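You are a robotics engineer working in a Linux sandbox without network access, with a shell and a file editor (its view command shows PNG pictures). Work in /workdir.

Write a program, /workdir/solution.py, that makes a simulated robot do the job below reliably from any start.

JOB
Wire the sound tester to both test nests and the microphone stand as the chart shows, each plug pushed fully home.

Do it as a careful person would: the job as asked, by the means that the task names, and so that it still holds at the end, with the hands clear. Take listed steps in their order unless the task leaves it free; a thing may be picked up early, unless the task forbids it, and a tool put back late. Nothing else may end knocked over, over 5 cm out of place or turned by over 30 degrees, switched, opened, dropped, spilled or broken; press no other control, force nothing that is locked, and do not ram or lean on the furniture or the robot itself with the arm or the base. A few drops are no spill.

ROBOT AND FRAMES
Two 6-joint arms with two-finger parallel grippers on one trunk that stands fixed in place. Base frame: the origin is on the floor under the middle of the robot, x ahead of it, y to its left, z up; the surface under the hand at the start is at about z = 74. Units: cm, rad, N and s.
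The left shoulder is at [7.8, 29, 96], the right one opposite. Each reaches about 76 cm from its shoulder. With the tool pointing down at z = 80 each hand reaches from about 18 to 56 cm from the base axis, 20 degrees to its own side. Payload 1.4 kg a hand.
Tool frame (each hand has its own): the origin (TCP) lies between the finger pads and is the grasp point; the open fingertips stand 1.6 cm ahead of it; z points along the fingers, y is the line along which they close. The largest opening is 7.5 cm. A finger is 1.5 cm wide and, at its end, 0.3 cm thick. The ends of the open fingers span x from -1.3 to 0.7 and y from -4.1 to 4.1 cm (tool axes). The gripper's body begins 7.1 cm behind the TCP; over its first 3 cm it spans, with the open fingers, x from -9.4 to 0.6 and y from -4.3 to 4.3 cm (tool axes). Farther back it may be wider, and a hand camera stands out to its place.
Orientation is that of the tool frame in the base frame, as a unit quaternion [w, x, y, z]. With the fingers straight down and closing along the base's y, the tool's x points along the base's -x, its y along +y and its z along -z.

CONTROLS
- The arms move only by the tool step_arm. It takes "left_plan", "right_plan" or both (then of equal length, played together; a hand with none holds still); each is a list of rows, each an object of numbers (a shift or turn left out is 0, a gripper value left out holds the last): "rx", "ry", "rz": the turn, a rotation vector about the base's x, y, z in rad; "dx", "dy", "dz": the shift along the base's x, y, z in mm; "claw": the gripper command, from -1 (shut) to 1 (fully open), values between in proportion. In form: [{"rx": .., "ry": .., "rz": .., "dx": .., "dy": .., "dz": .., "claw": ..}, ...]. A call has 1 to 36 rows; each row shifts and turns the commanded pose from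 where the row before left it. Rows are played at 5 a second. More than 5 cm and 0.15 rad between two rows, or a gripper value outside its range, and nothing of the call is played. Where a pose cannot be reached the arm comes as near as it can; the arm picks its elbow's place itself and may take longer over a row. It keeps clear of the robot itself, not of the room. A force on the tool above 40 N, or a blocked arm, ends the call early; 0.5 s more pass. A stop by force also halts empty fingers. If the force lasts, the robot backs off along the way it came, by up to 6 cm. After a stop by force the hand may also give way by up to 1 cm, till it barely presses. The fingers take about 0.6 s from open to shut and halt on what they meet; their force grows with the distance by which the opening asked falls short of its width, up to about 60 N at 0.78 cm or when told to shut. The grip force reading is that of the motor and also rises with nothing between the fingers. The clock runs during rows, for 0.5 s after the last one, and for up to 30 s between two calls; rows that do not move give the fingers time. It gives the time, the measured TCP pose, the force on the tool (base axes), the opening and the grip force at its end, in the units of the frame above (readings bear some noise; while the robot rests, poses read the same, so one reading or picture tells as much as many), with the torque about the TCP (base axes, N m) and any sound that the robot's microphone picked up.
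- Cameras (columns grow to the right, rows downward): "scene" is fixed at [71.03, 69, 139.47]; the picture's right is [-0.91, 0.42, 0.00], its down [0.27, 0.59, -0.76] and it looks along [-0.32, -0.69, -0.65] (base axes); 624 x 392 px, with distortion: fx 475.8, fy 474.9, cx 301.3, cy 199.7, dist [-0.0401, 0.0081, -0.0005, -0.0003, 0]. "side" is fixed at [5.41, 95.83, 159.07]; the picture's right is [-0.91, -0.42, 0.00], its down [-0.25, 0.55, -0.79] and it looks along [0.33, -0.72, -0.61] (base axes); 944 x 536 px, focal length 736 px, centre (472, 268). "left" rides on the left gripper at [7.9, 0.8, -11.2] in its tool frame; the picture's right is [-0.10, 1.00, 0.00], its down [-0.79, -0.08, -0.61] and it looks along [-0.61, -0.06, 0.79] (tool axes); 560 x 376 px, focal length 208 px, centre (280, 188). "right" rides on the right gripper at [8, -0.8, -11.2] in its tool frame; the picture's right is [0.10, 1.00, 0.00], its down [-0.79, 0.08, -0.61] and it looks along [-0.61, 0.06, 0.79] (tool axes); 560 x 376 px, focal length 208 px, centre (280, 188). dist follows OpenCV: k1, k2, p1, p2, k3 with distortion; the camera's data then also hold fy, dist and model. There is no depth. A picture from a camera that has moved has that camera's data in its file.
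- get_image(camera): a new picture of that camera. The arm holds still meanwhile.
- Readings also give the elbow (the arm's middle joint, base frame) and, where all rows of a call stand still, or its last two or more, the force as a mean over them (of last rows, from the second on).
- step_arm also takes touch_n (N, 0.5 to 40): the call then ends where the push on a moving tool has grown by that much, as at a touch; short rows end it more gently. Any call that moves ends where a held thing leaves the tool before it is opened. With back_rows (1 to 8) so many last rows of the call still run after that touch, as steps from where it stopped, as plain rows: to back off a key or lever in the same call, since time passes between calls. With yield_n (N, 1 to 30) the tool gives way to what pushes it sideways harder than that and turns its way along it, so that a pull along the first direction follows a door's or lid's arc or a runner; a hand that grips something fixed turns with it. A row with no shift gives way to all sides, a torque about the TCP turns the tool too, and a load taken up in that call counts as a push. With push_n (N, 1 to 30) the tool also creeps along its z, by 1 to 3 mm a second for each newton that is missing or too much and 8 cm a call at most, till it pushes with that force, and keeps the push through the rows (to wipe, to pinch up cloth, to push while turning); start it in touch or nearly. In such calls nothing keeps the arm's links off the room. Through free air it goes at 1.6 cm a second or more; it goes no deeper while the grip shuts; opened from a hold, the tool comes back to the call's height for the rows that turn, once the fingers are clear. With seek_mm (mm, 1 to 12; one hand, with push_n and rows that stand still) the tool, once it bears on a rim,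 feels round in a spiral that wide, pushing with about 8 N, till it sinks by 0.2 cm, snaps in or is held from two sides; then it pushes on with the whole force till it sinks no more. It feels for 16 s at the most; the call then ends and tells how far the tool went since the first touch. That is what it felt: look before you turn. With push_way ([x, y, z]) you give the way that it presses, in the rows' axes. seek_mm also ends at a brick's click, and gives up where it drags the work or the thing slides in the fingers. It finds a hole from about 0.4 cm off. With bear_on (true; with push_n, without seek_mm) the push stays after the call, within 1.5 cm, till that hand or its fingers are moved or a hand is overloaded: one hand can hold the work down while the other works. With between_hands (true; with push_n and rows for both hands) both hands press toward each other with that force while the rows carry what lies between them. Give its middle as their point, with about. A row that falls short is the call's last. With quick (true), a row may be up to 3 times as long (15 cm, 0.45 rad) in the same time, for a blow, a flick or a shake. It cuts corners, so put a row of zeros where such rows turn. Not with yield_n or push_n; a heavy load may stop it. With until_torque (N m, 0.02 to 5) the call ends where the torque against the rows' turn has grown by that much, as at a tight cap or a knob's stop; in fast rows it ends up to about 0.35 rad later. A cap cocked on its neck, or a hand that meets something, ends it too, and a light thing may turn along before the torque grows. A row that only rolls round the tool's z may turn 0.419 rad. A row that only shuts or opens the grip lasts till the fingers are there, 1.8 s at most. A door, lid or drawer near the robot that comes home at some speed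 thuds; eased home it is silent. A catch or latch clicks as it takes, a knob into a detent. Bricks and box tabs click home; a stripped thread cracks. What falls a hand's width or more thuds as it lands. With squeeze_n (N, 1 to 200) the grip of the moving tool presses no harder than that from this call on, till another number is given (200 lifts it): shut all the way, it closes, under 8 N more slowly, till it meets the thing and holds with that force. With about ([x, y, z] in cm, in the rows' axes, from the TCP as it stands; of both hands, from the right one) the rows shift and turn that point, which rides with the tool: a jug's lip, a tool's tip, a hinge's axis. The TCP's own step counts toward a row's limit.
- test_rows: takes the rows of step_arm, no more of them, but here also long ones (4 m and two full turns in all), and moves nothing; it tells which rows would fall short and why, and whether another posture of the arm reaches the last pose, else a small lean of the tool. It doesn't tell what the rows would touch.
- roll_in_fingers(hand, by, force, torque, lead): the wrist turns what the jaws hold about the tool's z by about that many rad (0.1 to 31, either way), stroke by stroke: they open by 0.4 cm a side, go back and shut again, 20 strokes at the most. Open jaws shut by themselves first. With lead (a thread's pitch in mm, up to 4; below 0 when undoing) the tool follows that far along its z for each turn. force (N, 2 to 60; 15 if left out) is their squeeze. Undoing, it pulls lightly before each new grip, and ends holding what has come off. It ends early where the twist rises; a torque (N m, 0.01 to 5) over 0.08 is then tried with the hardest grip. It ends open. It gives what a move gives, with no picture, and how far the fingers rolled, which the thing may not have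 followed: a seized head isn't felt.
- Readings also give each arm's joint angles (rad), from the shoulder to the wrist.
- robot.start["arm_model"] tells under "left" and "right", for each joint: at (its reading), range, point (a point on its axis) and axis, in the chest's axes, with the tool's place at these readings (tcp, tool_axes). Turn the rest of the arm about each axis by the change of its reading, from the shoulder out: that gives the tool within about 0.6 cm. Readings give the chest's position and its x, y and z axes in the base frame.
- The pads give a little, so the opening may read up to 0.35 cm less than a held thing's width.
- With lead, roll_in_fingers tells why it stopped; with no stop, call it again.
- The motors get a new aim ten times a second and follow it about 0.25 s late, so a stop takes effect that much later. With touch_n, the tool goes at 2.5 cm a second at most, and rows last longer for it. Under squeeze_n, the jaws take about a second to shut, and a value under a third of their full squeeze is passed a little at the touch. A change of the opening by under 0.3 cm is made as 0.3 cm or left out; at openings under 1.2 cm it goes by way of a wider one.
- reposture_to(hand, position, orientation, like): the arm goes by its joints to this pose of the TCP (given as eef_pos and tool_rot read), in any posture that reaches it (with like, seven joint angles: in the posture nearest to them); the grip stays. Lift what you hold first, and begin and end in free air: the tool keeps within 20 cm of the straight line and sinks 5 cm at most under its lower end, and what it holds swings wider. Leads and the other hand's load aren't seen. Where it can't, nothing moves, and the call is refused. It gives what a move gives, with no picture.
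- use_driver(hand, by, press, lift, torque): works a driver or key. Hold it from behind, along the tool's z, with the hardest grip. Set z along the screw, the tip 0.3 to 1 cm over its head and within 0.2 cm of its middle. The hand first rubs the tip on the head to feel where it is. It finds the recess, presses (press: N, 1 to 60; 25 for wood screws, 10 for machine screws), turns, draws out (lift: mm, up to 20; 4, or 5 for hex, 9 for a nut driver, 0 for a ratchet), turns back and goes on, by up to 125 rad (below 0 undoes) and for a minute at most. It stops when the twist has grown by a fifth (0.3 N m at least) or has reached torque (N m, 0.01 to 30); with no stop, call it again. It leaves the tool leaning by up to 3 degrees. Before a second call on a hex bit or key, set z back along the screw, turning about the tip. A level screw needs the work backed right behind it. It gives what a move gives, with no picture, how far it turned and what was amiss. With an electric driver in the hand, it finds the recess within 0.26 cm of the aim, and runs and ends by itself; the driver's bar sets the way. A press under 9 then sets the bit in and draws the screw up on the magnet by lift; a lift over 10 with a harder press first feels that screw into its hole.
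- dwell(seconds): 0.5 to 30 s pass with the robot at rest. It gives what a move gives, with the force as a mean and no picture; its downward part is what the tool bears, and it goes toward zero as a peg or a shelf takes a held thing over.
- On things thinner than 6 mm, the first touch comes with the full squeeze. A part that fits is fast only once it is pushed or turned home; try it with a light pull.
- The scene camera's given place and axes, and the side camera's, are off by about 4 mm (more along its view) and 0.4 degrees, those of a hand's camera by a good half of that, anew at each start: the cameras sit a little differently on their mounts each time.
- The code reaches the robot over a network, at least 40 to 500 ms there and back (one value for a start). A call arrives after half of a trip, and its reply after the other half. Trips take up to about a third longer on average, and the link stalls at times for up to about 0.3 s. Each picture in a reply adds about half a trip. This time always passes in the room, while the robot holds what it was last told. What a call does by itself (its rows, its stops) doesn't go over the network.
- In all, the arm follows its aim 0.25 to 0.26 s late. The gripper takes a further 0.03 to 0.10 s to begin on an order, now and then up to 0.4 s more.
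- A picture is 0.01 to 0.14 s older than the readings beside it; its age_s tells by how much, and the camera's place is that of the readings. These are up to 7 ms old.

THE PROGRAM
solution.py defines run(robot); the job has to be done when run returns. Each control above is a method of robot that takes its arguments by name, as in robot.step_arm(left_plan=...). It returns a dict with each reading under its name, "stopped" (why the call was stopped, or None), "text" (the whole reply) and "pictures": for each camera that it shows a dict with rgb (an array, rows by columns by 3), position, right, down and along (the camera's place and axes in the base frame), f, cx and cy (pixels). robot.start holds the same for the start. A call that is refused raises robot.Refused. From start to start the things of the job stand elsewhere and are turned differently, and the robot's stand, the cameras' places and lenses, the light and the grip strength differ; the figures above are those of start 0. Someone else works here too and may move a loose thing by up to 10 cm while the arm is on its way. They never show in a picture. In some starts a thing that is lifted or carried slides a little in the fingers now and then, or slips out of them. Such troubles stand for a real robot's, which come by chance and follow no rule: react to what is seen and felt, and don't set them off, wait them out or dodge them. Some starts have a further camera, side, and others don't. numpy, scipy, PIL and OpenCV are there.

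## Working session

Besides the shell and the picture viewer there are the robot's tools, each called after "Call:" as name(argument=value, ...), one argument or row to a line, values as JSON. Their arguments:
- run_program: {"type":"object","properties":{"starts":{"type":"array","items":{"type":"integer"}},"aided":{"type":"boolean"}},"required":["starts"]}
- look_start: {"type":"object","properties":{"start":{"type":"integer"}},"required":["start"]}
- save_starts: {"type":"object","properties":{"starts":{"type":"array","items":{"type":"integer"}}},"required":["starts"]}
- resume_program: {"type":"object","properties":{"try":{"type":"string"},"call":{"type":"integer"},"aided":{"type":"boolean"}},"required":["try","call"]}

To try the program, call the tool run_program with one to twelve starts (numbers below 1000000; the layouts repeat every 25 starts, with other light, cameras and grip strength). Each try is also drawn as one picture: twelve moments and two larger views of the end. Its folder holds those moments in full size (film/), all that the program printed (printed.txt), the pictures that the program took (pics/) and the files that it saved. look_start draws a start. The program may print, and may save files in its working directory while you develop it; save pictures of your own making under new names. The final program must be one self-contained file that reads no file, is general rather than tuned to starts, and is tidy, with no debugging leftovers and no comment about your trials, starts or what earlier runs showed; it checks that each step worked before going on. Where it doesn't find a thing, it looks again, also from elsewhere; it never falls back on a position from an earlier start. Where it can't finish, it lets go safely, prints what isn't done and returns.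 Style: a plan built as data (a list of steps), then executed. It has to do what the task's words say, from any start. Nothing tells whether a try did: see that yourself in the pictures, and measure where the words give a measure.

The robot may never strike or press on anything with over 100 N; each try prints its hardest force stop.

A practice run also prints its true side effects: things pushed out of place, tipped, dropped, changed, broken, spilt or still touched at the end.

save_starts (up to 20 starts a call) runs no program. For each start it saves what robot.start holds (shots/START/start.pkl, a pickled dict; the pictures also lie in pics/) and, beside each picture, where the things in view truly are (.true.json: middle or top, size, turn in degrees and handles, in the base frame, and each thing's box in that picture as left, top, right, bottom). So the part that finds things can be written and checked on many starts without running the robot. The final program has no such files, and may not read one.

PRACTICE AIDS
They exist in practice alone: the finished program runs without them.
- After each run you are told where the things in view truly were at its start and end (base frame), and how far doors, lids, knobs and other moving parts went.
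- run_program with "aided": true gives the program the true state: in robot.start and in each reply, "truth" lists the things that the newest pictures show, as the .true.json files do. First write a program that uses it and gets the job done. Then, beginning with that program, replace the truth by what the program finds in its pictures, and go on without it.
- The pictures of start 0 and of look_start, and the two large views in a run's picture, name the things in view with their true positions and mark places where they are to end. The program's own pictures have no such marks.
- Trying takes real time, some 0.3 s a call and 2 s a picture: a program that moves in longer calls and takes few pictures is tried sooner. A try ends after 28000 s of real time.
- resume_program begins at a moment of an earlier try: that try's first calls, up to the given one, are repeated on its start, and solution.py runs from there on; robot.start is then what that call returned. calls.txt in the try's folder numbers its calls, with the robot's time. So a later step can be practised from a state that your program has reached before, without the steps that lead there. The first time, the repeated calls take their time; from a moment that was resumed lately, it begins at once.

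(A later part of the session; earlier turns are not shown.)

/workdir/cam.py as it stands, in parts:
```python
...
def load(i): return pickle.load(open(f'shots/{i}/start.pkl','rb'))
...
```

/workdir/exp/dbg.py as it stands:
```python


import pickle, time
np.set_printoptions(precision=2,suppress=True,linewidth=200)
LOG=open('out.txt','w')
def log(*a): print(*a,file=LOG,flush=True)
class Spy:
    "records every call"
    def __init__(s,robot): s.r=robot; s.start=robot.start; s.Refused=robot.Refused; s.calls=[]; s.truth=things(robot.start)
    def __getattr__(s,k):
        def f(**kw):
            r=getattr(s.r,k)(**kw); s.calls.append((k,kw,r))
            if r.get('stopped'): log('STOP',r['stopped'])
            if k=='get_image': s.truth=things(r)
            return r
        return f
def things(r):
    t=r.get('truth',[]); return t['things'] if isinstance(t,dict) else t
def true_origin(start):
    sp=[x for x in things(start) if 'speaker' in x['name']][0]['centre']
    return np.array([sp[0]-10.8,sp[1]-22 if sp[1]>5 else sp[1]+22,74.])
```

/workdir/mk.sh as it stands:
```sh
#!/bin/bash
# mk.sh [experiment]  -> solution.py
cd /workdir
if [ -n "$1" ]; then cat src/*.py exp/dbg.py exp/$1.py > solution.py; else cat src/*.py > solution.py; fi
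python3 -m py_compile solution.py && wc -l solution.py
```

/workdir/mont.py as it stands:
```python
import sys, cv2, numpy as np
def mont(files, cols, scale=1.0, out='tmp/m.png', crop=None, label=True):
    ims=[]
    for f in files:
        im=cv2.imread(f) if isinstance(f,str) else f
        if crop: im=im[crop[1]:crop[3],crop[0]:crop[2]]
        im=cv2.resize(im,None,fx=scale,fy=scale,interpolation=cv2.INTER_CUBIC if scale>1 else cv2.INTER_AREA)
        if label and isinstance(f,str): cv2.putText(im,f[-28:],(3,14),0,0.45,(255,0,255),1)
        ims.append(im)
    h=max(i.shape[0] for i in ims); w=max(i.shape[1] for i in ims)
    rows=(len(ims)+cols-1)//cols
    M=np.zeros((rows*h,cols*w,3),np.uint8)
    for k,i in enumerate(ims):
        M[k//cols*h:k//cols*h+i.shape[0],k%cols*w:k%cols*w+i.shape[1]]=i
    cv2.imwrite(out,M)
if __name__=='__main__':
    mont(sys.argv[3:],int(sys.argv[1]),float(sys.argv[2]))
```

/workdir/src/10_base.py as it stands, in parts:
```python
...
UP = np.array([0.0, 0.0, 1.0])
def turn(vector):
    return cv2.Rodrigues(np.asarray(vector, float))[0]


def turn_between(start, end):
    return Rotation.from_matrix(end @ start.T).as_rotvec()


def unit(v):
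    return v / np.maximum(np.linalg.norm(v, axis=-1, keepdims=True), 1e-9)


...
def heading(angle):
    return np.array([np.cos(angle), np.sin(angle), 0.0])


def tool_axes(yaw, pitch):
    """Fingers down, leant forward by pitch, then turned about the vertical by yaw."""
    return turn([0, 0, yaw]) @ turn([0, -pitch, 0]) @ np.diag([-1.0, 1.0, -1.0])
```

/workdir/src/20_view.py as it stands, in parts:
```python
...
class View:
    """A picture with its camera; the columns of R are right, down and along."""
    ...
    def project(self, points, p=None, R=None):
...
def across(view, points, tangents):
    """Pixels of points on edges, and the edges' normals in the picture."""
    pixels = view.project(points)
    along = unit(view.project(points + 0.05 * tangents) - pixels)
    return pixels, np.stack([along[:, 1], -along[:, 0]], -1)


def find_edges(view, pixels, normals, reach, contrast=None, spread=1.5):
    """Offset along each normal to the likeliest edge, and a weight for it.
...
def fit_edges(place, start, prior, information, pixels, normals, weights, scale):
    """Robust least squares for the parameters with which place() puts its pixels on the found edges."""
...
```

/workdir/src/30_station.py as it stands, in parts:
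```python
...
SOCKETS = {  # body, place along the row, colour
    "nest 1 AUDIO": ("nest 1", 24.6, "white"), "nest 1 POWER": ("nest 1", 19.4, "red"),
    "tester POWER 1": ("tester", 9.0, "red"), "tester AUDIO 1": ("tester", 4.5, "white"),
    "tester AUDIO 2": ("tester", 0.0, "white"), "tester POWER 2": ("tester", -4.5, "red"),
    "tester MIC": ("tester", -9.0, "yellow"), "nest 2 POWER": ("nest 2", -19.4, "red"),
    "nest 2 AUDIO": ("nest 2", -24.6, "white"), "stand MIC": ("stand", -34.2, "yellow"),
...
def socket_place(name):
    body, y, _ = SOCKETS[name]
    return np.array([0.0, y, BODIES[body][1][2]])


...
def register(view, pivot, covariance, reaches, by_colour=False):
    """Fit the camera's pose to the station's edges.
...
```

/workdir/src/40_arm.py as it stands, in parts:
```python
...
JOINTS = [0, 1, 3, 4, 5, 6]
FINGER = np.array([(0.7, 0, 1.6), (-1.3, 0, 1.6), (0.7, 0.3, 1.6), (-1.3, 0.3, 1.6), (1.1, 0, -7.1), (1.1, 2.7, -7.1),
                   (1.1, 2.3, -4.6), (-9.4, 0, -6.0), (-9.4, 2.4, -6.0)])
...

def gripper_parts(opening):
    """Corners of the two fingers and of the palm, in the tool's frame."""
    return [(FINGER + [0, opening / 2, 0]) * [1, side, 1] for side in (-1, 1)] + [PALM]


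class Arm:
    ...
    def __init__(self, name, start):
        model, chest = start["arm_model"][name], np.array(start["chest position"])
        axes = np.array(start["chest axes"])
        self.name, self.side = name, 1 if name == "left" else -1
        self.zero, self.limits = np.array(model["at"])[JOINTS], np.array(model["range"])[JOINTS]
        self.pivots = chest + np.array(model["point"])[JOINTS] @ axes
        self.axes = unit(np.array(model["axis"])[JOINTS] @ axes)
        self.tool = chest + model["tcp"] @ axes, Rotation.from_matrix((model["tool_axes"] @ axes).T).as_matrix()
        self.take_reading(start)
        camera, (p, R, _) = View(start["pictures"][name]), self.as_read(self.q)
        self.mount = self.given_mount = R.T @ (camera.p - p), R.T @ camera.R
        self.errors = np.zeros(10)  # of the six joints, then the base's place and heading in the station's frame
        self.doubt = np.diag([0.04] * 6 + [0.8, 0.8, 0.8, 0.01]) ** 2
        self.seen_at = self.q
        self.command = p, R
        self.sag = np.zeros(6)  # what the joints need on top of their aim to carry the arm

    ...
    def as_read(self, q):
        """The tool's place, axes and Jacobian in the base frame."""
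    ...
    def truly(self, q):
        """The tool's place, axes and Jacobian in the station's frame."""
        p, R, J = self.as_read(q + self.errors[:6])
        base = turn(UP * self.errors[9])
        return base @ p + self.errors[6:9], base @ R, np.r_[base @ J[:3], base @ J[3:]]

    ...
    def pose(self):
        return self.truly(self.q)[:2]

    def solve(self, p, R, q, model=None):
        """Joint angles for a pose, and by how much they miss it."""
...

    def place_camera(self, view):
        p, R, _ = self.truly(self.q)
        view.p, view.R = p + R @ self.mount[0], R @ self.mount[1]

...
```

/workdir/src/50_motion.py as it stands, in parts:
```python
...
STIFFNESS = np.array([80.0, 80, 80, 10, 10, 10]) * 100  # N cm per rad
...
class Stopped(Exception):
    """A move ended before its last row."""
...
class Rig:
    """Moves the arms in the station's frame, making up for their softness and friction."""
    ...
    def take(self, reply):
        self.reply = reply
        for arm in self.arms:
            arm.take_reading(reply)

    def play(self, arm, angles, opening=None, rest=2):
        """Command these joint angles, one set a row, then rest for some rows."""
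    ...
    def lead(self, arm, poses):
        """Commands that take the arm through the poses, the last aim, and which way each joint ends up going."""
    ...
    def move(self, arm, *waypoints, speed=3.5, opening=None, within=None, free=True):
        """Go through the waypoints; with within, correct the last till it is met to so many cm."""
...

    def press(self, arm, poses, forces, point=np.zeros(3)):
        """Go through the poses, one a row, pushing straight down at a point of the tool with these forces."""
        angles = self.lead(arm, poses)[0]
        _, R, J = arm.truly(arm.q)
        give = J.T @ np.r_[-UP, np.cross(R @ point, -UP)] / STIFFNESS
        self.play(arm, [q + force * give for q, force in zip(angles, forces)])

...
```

```bash
cd /workdir && python3 - <<'E'
s=open('src/40_arm.py').read()
a=s.index('FINGER = '); b=s.index('def gripper_parts')
s=s[:a]+'''FINGER = np.array([(0.56, 0, 1.6), (-0.5, 0, 1.6), (0.56, 0.3, 1.6), (-0.5, 0.3, 1.6), (0.56, 2.4, -5.2), (0.6, 0, -7.1),
                   (0.6, 2.5, -7.1), (-8.2, 0, -7.1), (-8.2, 2.5, -7.1)])
FINGER_LINES = np.array([((0.55, 2.39, -5.16), (0.56, 0.735, -1.23)), ((0.56, 0.735, -1.23), (0.56, 0.25, 1.49)),
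                         ((-0.85, -0.02, 1.25), (-4.12, 0.165, -2.5))])
PALM = np.array([(x, y, z) for x in (-9.4, 0.6) for y in (-4.3, 4.3) for z in (-7.1, -13.0)])


'''+s[b:]
a=s.index('    def place_camera')
s=s[:a]+'''    def fit_mount(self, picture):
        """Find how the camera sits on the hand from the outline of the empty fingers; the best fit is kept."""
        view, shares = View(picture), np.linspace(0.15, 0.85, 10)[:, None, None]
        start, run = FINGER_LINES[:, 0] + [0, self.opening / 2, 0], FINGER_LINES[:, 1] - FINGER_LINES[:, 0]
        points, tangents = (np.concatenate([m * [1, side, 1] for side in (1, -1)]).reshape(-1, 3)
                            for m in (start + shares * run, unit(run) + 0 * shares))

        def mount(x):
            return self.given_mount[0] + x[:3], turn(x[3:]) @ self.given_mount[1]

        x = np.zeros(6)
        for reach in (12, 8, 5, 3, 2):
            view.p, view.R = mount(x)
            pixels, normals = across(view, points, tangents)
            offset, weights = find_edges(view, pixels, normals, reach)
            x, _, error = fit_edges(lambda x: view.project(points, *mount(x)), x, np.zeros(6),
                                    np.diag(np.repeat([0.25, 0.003], 3) ** -2.0), pixels + offset[:, None] * normals,
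                                    normals, weights, 0.35 * reach + 0.3)
        quality = np.mean((np.abs(error) < 0.5) * weights)
        if quality > self.mount_quality:
            self.mount, self.mount_quality = mount(x), quality

    def place_camera(self, view):
        p, R, _ = self.truly(self.q)
        view.p, view.R = p + R @ self.mount[0], R @ self.mount[1]

    def own_view(self, picture):
        """The hand's picture, placed in the station's frame, with the gripper masked out."""
        view = View(picture)
        R = view.R @ self.given_mount[1].T
        self.q = self.solve(view.p - R @ self.given_mount[0], R, self.q, self.as_read)[0]
        for part in gripper_parts(self.opening):
            hull = cv2.convexHull(view.project(part, *self.mount).astype(np.int32))
            cv2.fillConvexPoly(view.free, hull, 0)
        view.free = cv2.erode(view.free, np.ones((5, 5)))
        self.place_camera(view)
        return view

    def locate(self, view, loaded=False):
        """Place the view by the station in it, and learn the arm's errors from that unless the arm is bent by a load."""
        drift = 0.002 ** 2 + 0.012 ** 2 * np.linalg.norm(self.q - self.seen_at) + 0.015 ** 2 * loaded
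        doubt = self.doubt + np.diag([drift] * 6 + [0] * 4)
        p, _, J = self.truly(self.q)
        H = np.c_[J, np.eye(6)[:, :3], np.r_[np.cross(UP, p - self.errors[6:9]), UP]]
        before = H @ doubt @ H.T
        fits = []
        for reaches, by_colour in (((3, 2, 2), False), ((8, 5, 3, 2, 2), False), ((8, 5, 3, 2, 2), True)):
            self.place_camera(view)
            fits.append(register(view, p, before, reaches, by_colour) + (view.p, view.R))
            if len(fits) > 1 and max(fit[0] for fit in fits) > 0.7:
                break
        quality, change, after, view.p, view.R = max(fits, key=lambda fit: fit[0])
        self.last_change = change
        if quality < 0.58:
            self.place_camera(view)
        elif not loaded:
            gain = doubt @ H.T @ np.linalg.inv(before)
            self.errors = self.errors + gain @ change
            self.doubt, self.seen_at = doubt - gain @ (before - after) @ gain.T, self.q
        return quality

    def pose_in(self, view):
        """The tool's pose as the view's place gives it."""
        R = view.R @ self.mount[1].T
        return view.p - R @ self.mount[0], R
'''
s=s.replace("        self.errors = np.zeros(10)","        self.mount_quality = 0.3\n        self.errors = np.zeros(10)")
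open('src/40_arm.py','w').write(s)
s=open('src/50_motion.py').read()
a=s.index('    def press(')
s=s[:a]+'''    def press(self, arm, poses, forces, point=np.zeros(3), way=-UP, rest=2):
        """Go through the poses, one a row, pushing this way at a point of the tool with these forces."""
        angles = self.lead(arm, poses)[0]
        _, R, J = arm.truly(arm.q)
        give = J.T @ np.r_[way, np.cross(R @ point, way)] / STIFFNESS
        self.play(arm, [q + force * give for q, force in zip(angles, forces)], rest=rest)

    def picture(self, camera):
        return self.robot.get_image(camera=camera)["pictures"][camera]

    def look(self, arm, loaded=False):
        view = arm.own_view(self.picture(arm.name))
        view.quality = arm.locate(view, loaded)
        return view
'''
open('src/50_motion.py','w').write(s)
E
cat > exp/e7.py <<'E'
PIN={'red':1.0,'white':1.4,'yellow':3.0}; RAD={'red':.6,'white':.6,'yellow':.7}
def run(robot):
    robot=Spy(robot); o=true_origin(robot.start); rig=Rig(robot); keep=[]
    try: body(robot,o,rig,keep)
    finally: pickle.dump(keep,open('keep.pkl','wb'))
def body(robot,o,rig,keep):
    def plugs(cam=None):
        if cam: robot.get_image(camera=cam)
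        return [dict(x,c=np.array(x['centre'])-o) for x in robot.truth if 'plug' in x['name']]
    def look(a,tag,loaded=False):
        v=rig.look(a,loaded); keep.append((tag,a.name,robot.calls[-1][2]['pictures'][a.name],a.opening,v.p,v.R,a.pose,robot.truth,a.mount)); return v
    park=lambda a:(np.array([-o[0]+24,-o[1]+a.side*36,24.]),tool_axes(a.side*.3,0))
    for a in rig.arms:
        a.fit_mount(robot.start['pictures'][a.name]); a.errors[6:9]=-o; a.locate(a.own_view(robot.start['pictures'][a.name]))
    for a in rig.arms: rig.move(a,park(a))
    for a in rig.arms:
        y=a.side*14-3
        rig.move(a,(np.array([-8,y,14.]),tool_axes(0,1.0))); m=a.mount[0]; q=a.mount_quality; a.fit_mount(rig.picture(a.name)); log('mount',m-a.given_mount[0],q,a.mount[0]-m,a.mount_quality); look(a,'cal')
        rig.move(a,(np.array([-16,y,16.]),tool_axes(0,0))); look(a,'cal')
        rig.move(a,park(a),opening=2.6)
    P=[x for x in [dict(x,c=np.array(x['centre'])-o) for x in things(robot.start) if 'plug' in x['name']] if x['c'][0]<-16.5]
    for colour in ('yellow','red','white'):
      try:
        C=[x for x in plugs('scene') if colour in x['name'] and x['c'][0]<-16.5 and abs(x['yaw']+90)<45]
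        if not C: continue
        x=max(C,key=lambda x:abs(x['c'][1])-.5*abs(x['yaw']+90)/5); a=rig.arms[0 if x['c'][1]+o[1]>0 else 1]
        sock=min((n for n in SOCKETS if SOCKETS[n][2]==colour and (SOCKETS[n][1]+o[1])*a.side>-5),key=lambda n:abs(SOCKETS[n][1]-x['c'][1]))
        log('=====',colour,a.name,sock,x['c'],x['yaw']+90)
        yaw=np.radians(x['yaw']+90); u=-heading(yaw); R=tool_axes(yaw,np.radians(-32))
        nose=x['c']+u*((PIN[colour]+4)/2-PIN[colour]); g=nose-2.0*u; g[2]=1.62
        if a.solve(g,R,a.q)[1]>.1: log('unreachable'); continue
        rig.move(a,(g+UP*14,R),(g+UP*5,R)); look(a,'above')
        rig.move(a,(g+UP*.8,R),within=.15); look(a,'low')
        rig.press(a,[(g+UP*.3,R),(g-UP*.1,R),(g-UP*.3,R)],[0,1,3]); log('  contact',a.pose[0]-g,rig.reply[a.name+'_force'])
        rig.press(a,[a.pose],[1]); rig.play(a,[],0,rest=5); log('  shut',a.pose[0]-g,a.opening); look(a,'shut')
        p,Rg=a.pose; tip=Rg.T@(nose+u*PIN[colour]-p); tip[1]=0; axis=Rg.T@u
        rig.move(a,(g+UP*8,R),speed=1.5); look(a,'lifted')
        S=socket_place(sock); az=np.arctan2(*(S+o-a.pivots[0])[1::-1]); Ri=tool_axes(az,np.radians(58)); f=heading(az); side=heading(az+np.pi/2); B=np.array([f,side,UP])
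        at=lambda d,Ri=Ri:(S+d-Ri@tip,Ri)
        rig.move(a,at(-7*f+5*UP),at(UP*1.5),speed=2); look(a,'hover')
        def truetip():
            t=min(plugs(),key=lambda t:np.linalg.norm(t['c']-S-UP*3)); return B@(t['c']-S-UP*(PIN[colour]+4)/2),t['tilt'],t['yaw']
        def est(v=None):
            p,R=a.pose_in(v) if v else a.pose; return p+R@tip-S
        def show(tag,v): log('  ',tag,'q %.2f'%v.quality,'seen',B@est(v),'true',*truetip(),'read',B@est(),'F',B@rig.reply[a.name+'_force'],'rot',B@np.degrees(turn_between(Ri,a.pose_in(v)[1])))
        for attempt in range(3):
            rig.move(a,at(.4*f+UP*.4),within=.15)
            for k in range(4):
                v=look(a,'aim'); show('aim',v); e=est()@side
                if abs(e)<.07: break
                p,R0,J=a.truly(a.q); arm_=R0@tip
                d=np.linalg.solve(J,np.c_[np.r_[-e*side,0,0,0],np.r_[-np.cross(UP,arm_),UP]]); psi=-d[0,0]/d[0,1]
                R1=turn(UP*psi)@R0; rig.move(a,(p+arm_-e*side-R1@tip,R1))
            e=est(); R1=a.pose[1]; lat=(e@side)*side
            path=[(.4,.15),(.4,-.1),(.3,-.15),(.15,-.15),(0,-.15),(-.15,-.15),(-.3,-.15),(-.45,-.15),(-.6,-.15)]
            rig.press(a,[at(lat+x*f+z*UP,R1) for x,z in path],[0,1,2]+[2.5]*6,tip); show('swept',look(a,'swept',True))
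            e=est(); rig.press(a,[at(e-UP*.15+.1*f,R1)]*2,[4,6],tip); v=look(a,'entered',True); show('entered',v)
            if truetip()[0][2]<-.25: break
            rig.move(a,at(e*[1,1,0]+UP*.6,R1),speed=.5,free=False)
        else: raise Stopped('no entry')
        way=unit(-UP+.35*f); xy=est(v)*[1,1,0]; xy=est()*[1,1,0]
        for F in (10,15,20,25,30):
            z=est(v)[2]; wig=[turn(.025*(np.cos(t)*side+np.sin(t)*f))@R1 for t in np.arange(8)*np.pi/2]+[R1]
            rig.press(a,[at(xy+UP*(z-.3),R1)]*2,[F-2,F],tip,way); v=look(a,'push',True); show('push %d'%F,v)
            if truetip()[0][2]<-PIN[colour]+.06: break
            if F>=15:
                rig.press(a,[at(xy+UP*(z-.3),Rw) for Rw in wig],[F]*9,tip,way); v=look(a,'wiggle',True); show(' wiggle',v)
                if truetip()[0][2]<-PIN[colour]+.06: break
        log('  sound',[l for l in rig.reply['text'].split('\n') if not l.startswith(('left_','right_','chest','time'))])
        z=est(v)[2]; rig.press(a,[at(xy+UP*z,R1)]*3,[F*.6,F*.3,0],tip,way); show('relaxed',look(a,'relaxed',True))
      except Stopped as e: log('  stopped',e)
      rig.play(a,[],2.2,rest=3); show('open',look(a,'open',True))
      p=a.pose[0]; rig.move(a,(p-5*f+2*UP,Ri),speed=1.5); look(a,'back')
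      rig.move(a,(p-14*f+10*UP,tool_axes(az,.5)),park(a),opening=2.6)
      t0=rig.reply['time']; r=robot.reposture_to(hand=a.name,position=a.as_read(a.q)[0].tolist(),orientation=rig.reply[a.name+'_tool_rot']); log('  reposture',a.as_read(a.q)[0],a.command[0],r[a.name+'_eef_pos'],r['time']-t0,r['text'][:100] if colour=='white' else '')
      a.command=a.as_read(a.q)[:2]; rig.take(r)
      log('  end',*[(t['c'],t['yaw']+90,t['tilt']) for t in plugs('scene') if colour in t['name']])
E
./mk.sh e7
```

```text
615 solution.py
```

Call:
run_program(
  starts=[1,6],
  aided=true,
)

```text
start 1: the program ran to its end; ended at 275 s after 158 calls; force stops 0; side effects: none; picture: runs/010_start1/film.png
truly, at the start (base frame, cm): red lead middle [42.3, 16.6, 74.3]; red plug middle [35.3, 22.1, 74.6], turned -71.0 degrees; red plug middle [37.0, 17.2, 74.6], turned -71.0 degrees; white lead middle [39.3, 2.2, 74.3]; white plug middle [29.3, 5.1, 74.6], turned -95.0 degrees; white plug middle [28.9, -0.1, 74.6], turned -96.0 degrees; white lead middle [34.3, -0.9, 74.6]; white plug middle [23.6, -4.9, 74.6], turned -56.0 degrees; white plug middle [26.5, -9.2, 74.6], turned -56.0 degrees; red lead middle [36.9, -15.5, 74.3]; red plug middle [26.2, -15.1, 74.6], turned -78.0 degrees; red plug middle [27.2, -20.1, 74.6], turned -79.0 degrees; yellow lead middle [40.0, -32.2, 74.3]; yellow plug middle [29.3, -35.5, 74.7], turned -63.0 degrees; yellow plug middle [31.6, -40.1, 74.7], turned -63.0 degrees; test speaker middle [58.8, -26.0, 80.6], turned -90.0 degrees
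truly, at the end (base frame, cm): red lead middle [42.3, 16.6, 74.3]; red plug middle [35.3, 22.1, 74.6], turned -71.0 degrees; red plug middle [37.0, 17.2, 74.6], turned -71.0 degrees; white lead middle [43.9, 0.4, 78.5]; white plug middle [48.0, 0.5, 80.1], turned -120.0 degrees; white plug middle [28.7, -0.5, 74.6], turned -97.0 degrees; white lead middle [34.6, -1.0, 74.6]; white plug middle [24.2, -4.9, 74.6], turned -59.0 degrees; white plug middle [26.5, -9.2, 74.6], turned -56.0 degrees; red lead middle [42.7, -15.4, 79.4]; red plug middle [27.4, -15.1, 74.6], turned -91.0 degrees; red plug middle [47.9, -23.4, 79.7], turned -91.0 degrees; yellow lead middle [46.4, -34.9, 79.2]; yellow plug middle [48.0, -38.2, 78.7], turned -93.0 degrees; yellow plug middle [32.1, -41.5, 74.8], turned 83.0 degrees; test speaker middle [58.8, -26.0, 80.6], turned -90.0 degrees

start 6: the program ran to its end; ended at 288 s after 157 calls; force stops 0; side effects: none; picture: runs/010_start6/film.png
truly, at the start (base frame, cm): red lead middle [35.4, 16.7, 74.3]; red plug middle [24.3, 16.0, 74.6], turned -73.0 degrees; red plug middle [25.8, 11.0, 74.6], turned -73.0 degrees; white lead middle [46.0, 1.4, 74.9]; white plug middle [38.2, 4.7, 74.6], turned -108.0 degrees; white plug middle [36.7, -0.3, 74.6], turned -108.0 degrees; white lead middle [37.2, 4.5, 74.3]; white plug middle [25.9, 3.7, 74.6], turned -73.0 degrees; white plug middle [27.5, -1.3, 74.6], turned -73.0 degrees; red lead middle [45.2, -18.6, 74.3]; red plug middle [35.1, -17.2, 74.6], turned -65.0 degrees; red plug middle [37.3, -21.8, 74.6], turned -65.0 degrees; yellow lead middle [43.4, -34.7, 74.3]; yellow plug middle [32.1, -36.3, 74.7], turned -81.0 degrees; yellow plug middle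 [32.9, -41.4, 74.7], turned -81.0 degrees; test speaker middle [63.8, 18.0, 80.6], turned -90.0 degrees
truly, at the end (base frame, cm): red lead middle [48.2, 8.7, 79.2]; red plug middle [53.1, 15.4, 79.8], turned -97.0 degrees; red plug middle [33.4, 11.8, 74.6], turned -94.0 degrees; white lead middle [46.0, 1.3, 74.7]; white plug middle [38.4, 4.5, 74.6], turned -110.0 degrees; white plug middle [36.6, -0.5, 74.6], turned -105.0 degrees; white lead middle [44.7, 1.9, 77.8]; white plug middle [53.0, 0.5, 80.1], turned -119.0 degrees; white plug middle [27.9, -2.8, 74.7], turned 98.0 degrees; red lead middle [45.2, -18.6, 74.3]; red plug middle [35.1, -17.2, 74.6], turned -65.0 degrees; red plug middle [37.3, -21.8, 74.6], turned -65.0 degrees; yellow lead middle [42.4, -32.2, 74.7]; yellow plug middle [31.7, -34.3, 74.7], turned 104.0 degrees; yellow plug middle [43.1, -39.8, 74.7], turned -115.0 degrees; test speaker middle [63.8, -26.0, 80.6], turned -90.0 degrees
```

```bash
cd /workdir; for s in 1 6; do echo "## $s"; cut -c1-190 runs/010_start$s/out.txt | sed 's/  */ /g;s/\[ /[/g'; done
```

```text
## 1
mount [0.4 0.06 -0.16] 0.8598311 [0.01 -0. 0.02] 1.0
mount [0.18 0.28 -0.27] 0.8903483 [0.01 -0. 0.02] 1.0
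===== yellow right stand MIC [-18.7 -31.5 0.7] 27.0
 contact [0.57 0.02 -0.07] [-3.5, 1.3, 7.1]
 shut [0.59 0.09 -0.01] 1.32
 aim q 0.83 seen [0.51 -0.01 0.55] true [0.51 -0. 0.6 ] 1 -93.0 read [0.51 -0.01 0.55] F [-0.08 -0.12 1.8 ] rot [-0.06 -0.21 0.05]
 swept q 0.67 seen [-0.36 0.01 -0.1 ] true [-0.31 0.04 0. ] 0 -93.0 read [-0.36 0.12 -0.11] F [3.33 -0.37 -1. ] rot [-0.05 -0.81 0.01]
 entered q 0.74 seen [-0.16 0.02 -0.24] true [-0.1 -0.02 -0.2 ] 1 -93.0 read [-0.27 0.16 -0.4 ] F [-1.53 -0.5 5.9 ] rot [-0.1 -0.13 -0.05]
 aim q 0.80 seen [0.4 0.02 0.49] true [0.41 -0.02 0.6 ] 1 -93.0 read [0.4 0.02 0.49] F [-2.59 0.72 0.6 ] rot [-0.04 -0.31 0.09]
 swept q 0.70 seen [-0.23 0.02 -0.19] true [-0.22 0.06 -0.1 ] 0 -93.0 read [-0.23 0.15 -0.15] F [4.55 0.18 -0.5 ] rot [-0.08 -0.8 -0.03]
 entered q 0.74 seen [-0.08 0.01 -0.67] true [0.1 0.02 -0.6 ] 1 -93.0 read [-0.18 0.18 -0.8 ] F [0.63 -0.59 2.7 ] rot [-0.2 0.19 -0.21]
 push 10 q 0.78 seen [-0.05 -0. -1.28] true [0. 0. -1.2] 1 -93.0 read [-0.15 0.23 -1.44] F [2.61 -0.31 5.5 ] rot [-0.21 -0.54 -0.15]
 push 15 q 0.73 seen [-0.06 -0.01 -1.92] true [0. 0. -1.8] 1 -93.0 read [-0.26 0.19 -2.18] F [1.23 -0.57 9.2 ] rot [-0.27 -0.43 -0.21]
 wiggle q 0.73 seen [-0.1 -0.01 -1.99] true [0.1 0.02 -1.9 ] 1 -93.0 read [-0.21 0.02 -2.2 ] F [-2.3 -0.25 6.5 ] rot [-0.68 0.02 -0.55]
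 push 20 q 0.50 seen [-0.44 0.11 -3.29] true [0. 0. -2.8] 1 -93.0 read [-0.44 0.11 -3.29] F [2.1 0.21 10.6 ] rot [-0.35 0.79 -0.14]
 wiggle q 0.69 seen [-0.1 -0.03 -3.03] true [0. 0. -3.] 1 -93.0 read [-0.45 0.02 -3.38] F [0.69 0.64 7.3 ] rot [-0.56 0.59 0.22]
 sound ["right joints allow a turn about the tool's z of: [2.094, -2.094]", 'heard: snap']
 relaxed q 0.59 seen [0.08 -0.04 -3.04] true [0. 0. -3.] 0 -93.0 read [-0.08 0.21 -3.02] F [3.02 -0.33 -2.7 ] rot [-0.43 -0.07 -0.02]
 open q 0.64 seen [-0.14 0.19 -3.02] true [0. 0. -3.] 0 -93.0 read [-0.1 0.34 -2.99] F [1.75 0.44 -0.6 ] rot [-0.16 -0.16 0.27]
 reposture [24.07 -36.07 97.92] [24.03 -36.43 98.21] [24.12, -36.02, 97.91] 1.1000000000000085 
 end (array([0. , -34.2, 4.7]), -3.0, 0) (array([-15.9, -37.5, 0.8]), 173.0, 82)
===== red right nest 2 POWER [-20.8 -16.1 0.6] 11.0
 contact [0.06 -0.05 0.18] [0.8, -0.3, 9.2]
 shut [0.07 -0.02 0.24] 1.09
 aim q 0.79 seen [0.53 -0.06 0.5 ] true [0.49 -0.08 0.4 ] 1 -86.0 read [0.53 -0.06 0.5 ] F [-0.11 -0.08 0.9 ] rot [0.02 -0.15 -0.16]
 swept q 0.69 seen [-0.28 0. -0. ] true [-0.41 -0.04 0. ] 6 -90.0 read [-0.37 0.06 -0.03] F [6.85 0.44 -5.9 ] rot [-0.11 -1.35 -0.33]
 entered q 0.72 seen [-0.19 0.01 -0.18] true [-0.2 0.03 -0.2 ] 5 -90.0 read [-0.32 0.11 -0.35] F [-0.01 -0.71 3.5 ] rot [-0.14 -0.06 -0.38]
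 aim q 0.79 seen [0.46 0.12 0.41] true [0.43 0.14 0.4 ] 5 -90.0 read [0.46 0.12 0.41] F [-1.52 1.25 -0.7 ] rot [-0.05 0.24 0.32]
 aim q 0.79 seen [0.46 -0.04 0.41] true [0.4 -0.06 0.4 ] 5 -90.0 read [0.46 -0.04 0.41] F [-0.7 0.72 0.8 ] rot [-0.17 0.25 -0.39]
 swept q 0.71 seen [-0.17 0.01 -0.1 ] true [-0.2 0.03 -0.1 ] 5 -91.0 read [-0.26 0.07 -0.09] F [7.91 0.07 -2. ] rot [-0.21 -0.62 -0.5 ]
 entered q 0.70 seen [-0.15 0.01 -0.29] true [-0.2 0.03 -0.3 ] 4 -91.0 read [-0.3 0.21 -0.44] F [-1.9 -1.12 7.1 ] rot [-0.49 0.13 -0.71]
 push 10 q 0.69 seen [-0.11 0. -0.4 ] true [-0.2 0.03 -0.4 ] 5 -91.0 read [-0.33 0.23 -0.61] F [-4.11 0.24 11.6 ] rot [-0.62 -0.73 -0.97]
 push 15 q 0.55 seen [-0.4 0.21 -0.78] true [-0.2 0.03 -0.5 ] 5 -91.0 read [-0.4 0.21 -0.78] F [-8.01 -0.06 14.1 ] rot [-0.25 0.62 -0.28]
 wiggle q 0.71 seen [-0.09 0. -0.56] true [-0.2 0.03 -0.6 ] 5 -91.0 read [-0.39 0.05 -0.83] F [-4.76 0.65 11.1 ] rot [-1.12 -0.2 -1.13]
 push 20 q 0.50 seen [-0.5 0.11 -1.27] true [-0.2 0.03 -0.8 ] 5 -91.0 read [-0.5 0.11 -1.27] F [-6.62 -0.28 17.5 ] rot [-0.54 0.85 -0.48]
 wiggle q 0.48 seen [-0.46 0.12 -1.29] true [-0.1 0.02 -0.9 ] 4 -91.0 read [-0.46 0.12 -1.29] F [-4.34 0.07 13.5 ] rot [-0.22 1. -0.41]
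 push 25 q 0.31 seen [-0.72 0.31 -1.92] true [-0.2 0.03 -0.9 ] 5 -91.0 read [-0.72 0.31 -1.92] F [-9.97 0.35 26.3 ] rot [-0.27 0.75 -0.17]
 wiggle q 0.51 seen [-0.48 0.09 -1.53] true [-0.1 0.02 -0.9 ] 3 -91.0 read [-0.48 0.09 -1.53] F [-12.45 0.03 24. ] rot [-0.43 0.72 -0.54]
 push 30 q 0.32 seen [-0.72 0.14 -2.04] true [-0.1 0.02 -0.9 ] 3 -91.0 read [-0.72 0.14 -2.04] F [-14.97 -1.19 34.3 ] rot [-0.33 1.05 -0.42]
 wiggle q 0.52 seen [-0.61 0.09 -1.99] true [-0.1 0.02 -1. ] 2 -91.0 read [-0.61 0.09 -1.99] F [-14.18 0.61 28.5 ] rot [-0.17 1.04 -0.4 ]
 sound ["right joints allow a turn about the tool's z of: [2.094, -2.269]"]
 relaxed q 0.73 seen [0.11 0.01 -0.98] true [-0.1 0.02 -1. ] 3 -91.0 read [0.04 0.18 -1.02] F [-11.63 -0.6 15. ] rot [-0.77 -1.74 -1.16]
 open q 0.71 seen [-0.27 0.01 -1.67] true [-0.1 0.02 -1. ] 3 -91.0 read [-0.26 0.19 -1.73] F [-3.13 -0.62 4.9 ] rot [-0.76 -1.1 -0.58]
 reposture [23.91 -35.89 98.1 ] [23.84 -36.27 98.42] [23.91, -35.88, 98.09] 1.0999999999999943 
 end (array([-12.7, 26.1, 0.6]), 19.0, 90) (array([-11. , 21.2, 0.6]), 19.0, 90) (array([-20.6, -11.1, 0.6]), -1.0, 90) (array([-0.1, -19.4, 5.7]), -1.0, 3)
===== white left tester AUDIO 1 [-18.7 9.1 0.6] -5.0
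 contact [0.08 0.01 0.36] [-3.0, 2.5, 7.4]
 shut [0.08 0.09 0.47] 1.09
 aim q 0.69 seen [0.41 -0.04 0.44] true [0. 0. 0.6] 2 -120.0 read [0.41 -0.04 0.44] F [-3.76 0.66 2. ] rot [-0.3 0.05 -0.12]
 swept q 0.75 seen [0.29 -0.06 -0.23] true [-0.14 0.02 -0.1 ] 0 -120.0 read [0.18 0.01 -0.19] F [5.99 1.04 -0.5 ] rot [-0.31 -1.14 -0.14]
 entered q 0.74 seen [0.45 -0.02 -0.91] true [0.08 0.06 -0.7 ] 2 -120.0 read [0.25 0.08 -0.99] F [-0.21 0.83 3.7 ] rot [-0.29 0.67 -0.11]
 push 10 q 0.77 seen [0.46 -0.02 -1.17] true [0.08 0.06 -1. ] 1 -120.0 read [0.23 0.12 -1.3 ] F [-6.3 0.09 12.8 ] rot [-0.22 -0.03 -0.08]
 push 15 q 0.70 seen [0.46 -0.02 -1.6 ] true [0. 0. -1.4] 1 -120.0 read [0.14 0.08 -1.8 ] F [-6.6 0. 16.1] rot [-0.21 -0.27 -0.08]
 sound ["left joints allow a turn about the tool's z of: [2.094, -2.094]", 'heard: snap']
 relaxed q 0.72 seen [0.46 -0.03 -1.61] true [0. 0. -1.4] 1 -120.0 read [0.45 0.16 -1.48] F [-5.82 0.8 2.1 ] rot [-0.19 -0.27 -0.09]
 open q 0.72 seen [0.47 -0.02 -1.61] true [0. 0. -1.4] 1 -120.0 read [0.41 0.15 -1.52] F [0.05 0.28 -0.5 ] rot [-0.21 -0.27 -0.1 ]
 reposture [23.94 35.62 98.53] [24.11 36.04 98.71] [23.97, 35.58, 98.5] 1.1000000000000227 time: 274.6
left_eef_pos: [23.97, 35.58, 98.5]
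left_tool_rot: [-0.027, -0.147, 0.989, -0.024]
left_f
 end (array([0. , 4.5, 6.1]), -30.0, 1) (array([-19.3, 3.5, 0.6]), -7.0, 89) (array([-23.8, -0.9, 0.6]), 31.0, 90) (array([-21.5, -5.2, 0.6]), 34.0, 90)
## 6
mount [-0.04 -0.13 -0.05] 0.8370143 [0.01 -0. 0.01] 0.98333335
mount [-0.15 -0.21 0.02] 0.7367437 [0. 0.01 0.06] 0.98333335
===== yellow right stand MIC [-20.1 -37.4 0.7] 9.0
 contact [0.24 0.06 0.41] [-3.7, 1.1, 6.3]
 shut [0.23 -0.06 0.48] 1.33
 aim q 0.75 seen [0.35 -0.04 0.47] true [-0.1 -0.02 0.6 ] 1 -104.0 read [0.35 -0.04 0.47] F [-3.47 0.1 0.6 ] rot [-0.15 -0.04 0.04]
 swept q 0.76 seen [-0.18 -0.04 -0.06] true [-0.61 -0. 0. ] 1 -104.0 read [-0.21 -0.12 -0.12] F [3.58 -1.3 0.2 ] rot [-0.24 -0.94 -0.1 ]
 entered q 0.72 seen [-0.16 -0.04 -0.08] true [-0.61 -0. 0. ] 1 -104.0 read [-0.26 -0.19 -0.33] F [-6.91 -1.11 10.8 ] rot [-0.22 -0.24 -0.01]
 aim q 0.74 seen [0.44 0.04 0.52] true [0. 0. 0.6] 1 -104.0 read [0.44 0.04 0.52] F [0.84 -0.77 0.3 ] rot [0.01 -0.06 0.06]
 swept q 0.73 seen [-0.21 0.04 -0.07] true [-0.72 0.08 0. ] 1 -104.0 read [-0.23 0.01 -0.12] F [3.63 0.13 -0.1 ] rot [-0.07 -1.36 -0.06]
 entered q 0.72 seen [-0.23 0.04 -0.07] true [-0.63 0.09 0. ] 1 -104.0 read [-0.28 -0. -0.32] F [-7.94 0.13 12.2 ] rot [-0.08 -0.61 -0.05]
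 aim q 0.73 seen [0.31 0. 0.38] true [-0.21 0.06 0.5 ] 2 -104.0 read [0.31 0. 0.38] F [-3.6 0.28 1.2 ] rot [-0.14 -0.21 0.26]
 swept q 0.71 seen [-0.03 0.01 -0.06] true [-0.51 0.01 0. ] 1 -104.0 read [-0.04 0.03 -0.11] F [3.42 -0.42 0.2 ] rot [-0.23 -1.51 0.06]
 entered q 0.75 seen [-0.03 0.01 -0.07] true [-0.41 0.03 0. ] 2 -104.0 read [-0.06 0.01 -0.29] F [-9.08 0.24 13.4 ] rot [-0.22 -0.47 0.04]
 stopped no entry
 open q 0.70 seen [-0.39 0.01 -0.1 ] true [-1.05 -0.39 0. ] 8 -90.0 read [-0.31 0.06 -0.05] F [1.95 1.05 -3.3 ] rot [-0.19 0.52 0.06]
 reposture [23.9 -35.61 98.28] [23.98 -36. 98.91] [23.93, -35.58, 98.27] 1.2000000000000028 
 end (array([-21.3, -30.3, 0.7]), 194.0, 90) (array([-9.9, -35.8, 0.7]), -25.0, 90)
===== red left nest 1 POWER [-28.7 20. 0.6] 17.0
 contact [0.14 -0.1 0.27] [-1.9, 2.4, 7.4]
 shut [0.06 -0.07 0.4 ] 1.08
 aim q 0.77 seen [0.34 -0.02 0.4 ] true [0.22 -0.04 0. ] 0 -99.0 read [0.34 -0.02 0.4 ] F [-2.92 -0.38 1.2 ] rot [0.11 0.14 -0.06]
 swept q 0.77 seen [0.27 -0.01 0.31] true [0. 0. 0.] 1 -98.0 read [0.17 -0.13 0.28] F [5.68 -0.43 -1.7 ] rot [0.18 -1.41 -0.14]
 entered q 0.80 seen [0.3 -0.01 0.13] true [0.1 0.03 -0.2 ] 3 -98.0 read [0.16 -0.24 -0.04] F [-1.35 0.31 4.1 ] rot [-0.15 0.55 -0.06]
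 aim q 0.76 seen [0.29 -0.02 0.14] true [0.1 0.03 -0.2 ] 3 -98.0 read [0.29 -0.02 0.14] F [1.2 -0.15 -1.8 ] rot [0.05 0.48 -0.09]
 swept q 0.71 seen [0.28 -0.02 0.27] true [0. 0. -0.1] 1 -98.0 read [0.16 0.01 0.2 ] F [7.12 0.01 -3.2 ] rot [0.2 -1.19 -0.06]
 entered q 0.71 seen [0.3 -0.02 0.1 ] true [0.1 0.03 -0.2 ] 3 -98.0 read [0.11 -0.03 -0.15] F [-0.9 0.87 3.9 ] rot [0.18 0.55 -0.03]
 aim q 0.77 seen [0.5 -0.12 0.46] true [0.25 -0.13 0.1 ] 2 -98.0 read [0.5 -0.12 0.46] F [-1.1 0.18 2.4 ] rot [-0.2 -0.04 -0.16]
 aim q 0.76 seen [0.5 -0.18 0.46] true [0.25 -0.13 0.1 ] 2 -98.0 read [0.5 -0.18 0.46] F [-0.35 0.1 0.5 ] rot [-0.72 -0.01 0.16]
 aim q 0.78 seen [0.5 -0.01 0.46] true [0.32 -0.01 0.1 ] 2 -97.0 read [0.5 -0.01 0.46] F [-1.62 -0.5 -0.1 ] rot [-0.82 -0.03 0.99]
 swept q 0.74 seen [0.33 -0.01 0.3 ] true [0.1 0.03 -0.1 ] 2 -97.0 read [0.24 -0.04 0.28] F [6.54 -0.16 -2.5 ] rot [-0.71 -1.78 0.95]
 entered q 0.75 seen [0.37 -0. 0.07] true [0.19 0.06 -0.3 ] 4 -97.0 read [0.22 -0.04 -0.09] F [-0.9 0.87 3.9 ] rot [-0.75 0.49 0.97]
 push 10 q 0.75 seen [0.37 -0.01 -0.15] true [0.1 0.03 -0.5 ] 3 -97.0 read [0.2 -0.05 -0.38] F [-3.04 -0. 9.6 ] rot [-0.84 -0.37 0.88]
 push 15 q 0.55 seen [0.08 -0.08 -0.94] true [0.1 0.03 -0.9 ] 3 -97.0 read [0.08 -0.08 -0.94] F [-6.07 0.31 13.5 ] rot [-0.75 0.43 0.83]
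 wiggle q 0.50 seen [0.07 -0.06 -0.91] true [0.1 0.03 -0.9 ] 4 -97.0 read [0.07 -0.06 -0.91] F [-4.77 0.19 10.3 ] rot [-0.26 0.99 0.79]
 push 20 q 0.47 seen [-0.07 0.14 -1.19] true [0.1 0.03 -1. ] 3 -97.0 read [-0.07 0.14 -1.19] F [-11.74 -0.3 24.5 ] rot [-0.56 0.24 1.1 ]
 sound ["left joints allow a turn about the tool's z of: [2.094, -2.094]"]
 relaxed q 0.71 seen [0.36 -0.01 -0.63] true [0.1 0.03 -1. ] 3 -97.0 read [0.35 -0.11 -0.64] F [-15.79 -0.41 12.1 ] rot [-0.35 -1.07 1.3 ]
 open q 0.71 seen [0.38 -0. -0.64] true [0.1 0.03 -1. ] 3 -97.0 read [0.35 -0.02 -0.61] F [0.38 0.12 1.2 ] rot [-0.3 -0.99 1.34]
 reposture [23.75 35.58 98.28] [23.86 36.15 98.55] [23.77, 35.55, 98.27] 1.200000000000017 
 end (array([0.1, 19.4, 5.7]), -7.0, 3) (array([-23.1, 14.1, 0.6]), -4.0, 90) (array([-17.9, -13.2, 0.6]), 25.0, 90) (array([-15.7, -17.8, 0.6]), 25.0, 90)
===== white left tester AUDIO 1 [-27.1 7.7 0.6] 17.0
 contact [0.3 -0.08 0.23] [-2.9, 2.6, 7.1]
 shut [0.3 0.03 0.32] 1.08
 aim q 0.75 seen [0.47 -0.01 0.49] true [0.22 0.02 0.6 ] 1 -119.0 read [0.47 -0.01 0.49] F [-1.83 -0.09 1.2 ] rot [-0.23 0. -0.04]
 swept q 0.71 seen [0.24 0. -0.38] true [0. 0. -0.3] 1 -119.0 read [0.17 -0.07 -0.34] F [7.56 -0.57 -1.4 ] rot [-0.33 -1.32 -0.14]
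 entered q 0.73 seen [0.25 -0. -0.88] true [0.08 0.05 -0.8 ] 1 -119.0 read [0.08 -0.04 -1.04] F [-2.3 0.09 5.4 ] rot [-0.35 0.64 -0.11]
 push 10 q 0.76 seen [0.25 -0. -1.23] true [0. 0. -1.2] 1 -119.0 read [0.05 -0.09 -1.45] F [-3.26 0.67 10.5 ] rot [-0.31 -0.14 -0.09]
 push 15 q 0.64 seen [0.27 0.02 -1.45] true [0. 0. -1.4] 1 -119.0 read [0.01 -0.08 -1.86] F [-5.74 -1.01 15.5 ] rot [-0.76 -0.49 -0.11]
 sound ["left joints allow a turn about the tool's z of: [2.094, -2.094]", 'heard: snap']
 relaxed q 0.75 seen [0.25 -0.01 -1.48] true [0. 0. -1.4] 1 -119.0 read [0.27 -0.05 -1.36] F [-1.82 -0.67 -0.3 ] rot [-0.36 -0.33 -0.04]
 open q 0.76 seen [0.26 0. -1.48] true [0. 0. -1.4] 1 -119.0 read [0.27 -0.03 -1.35] F [0.01 0.36 -0.6 ] rot [-0.37 -0.33 -0.07]
 reposture [23.85 35.9 98.25] [23.97 36.33 98.53] [23.88, 35.86, 98.24] 1.2999999999999545 time: 287.4
left_eef_pos: [23.88, 35.86, 98.24]
left_tool_rot: [-0.007, -0.167, 0.986, -0.003]
left_
 end (array([-14.6, 8.5, 0.6]), -20.0, 89) (array([-16.4, 3.5, 0.6]), -15.0, 90) (array([0. , 4.5, 6.1]), -29.0, 1) (array([-25.1, 1.2, 0.7]), 188.0, 86)
```

```bash
cd /workdir && python3 - <<'E'
import glob,os
from mont import mont
fs=[]
for s in (1,6):
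    f=sorted(glob.glob(f'runs/010_start{s}/film/*')); print([os.path.basename(x) for x in f][-5:])
    fs+= [x for x in f][-2:]
mont(fs,2,0.85)
E
```

```text
['07_151s.png', '08_190s.png', '09_216s.png', '10_256s.png', '11_275s.png']
['07_156s.png', '08_184s.png', '09_221s.png', '10_250s.png', '11_288s.png']
```

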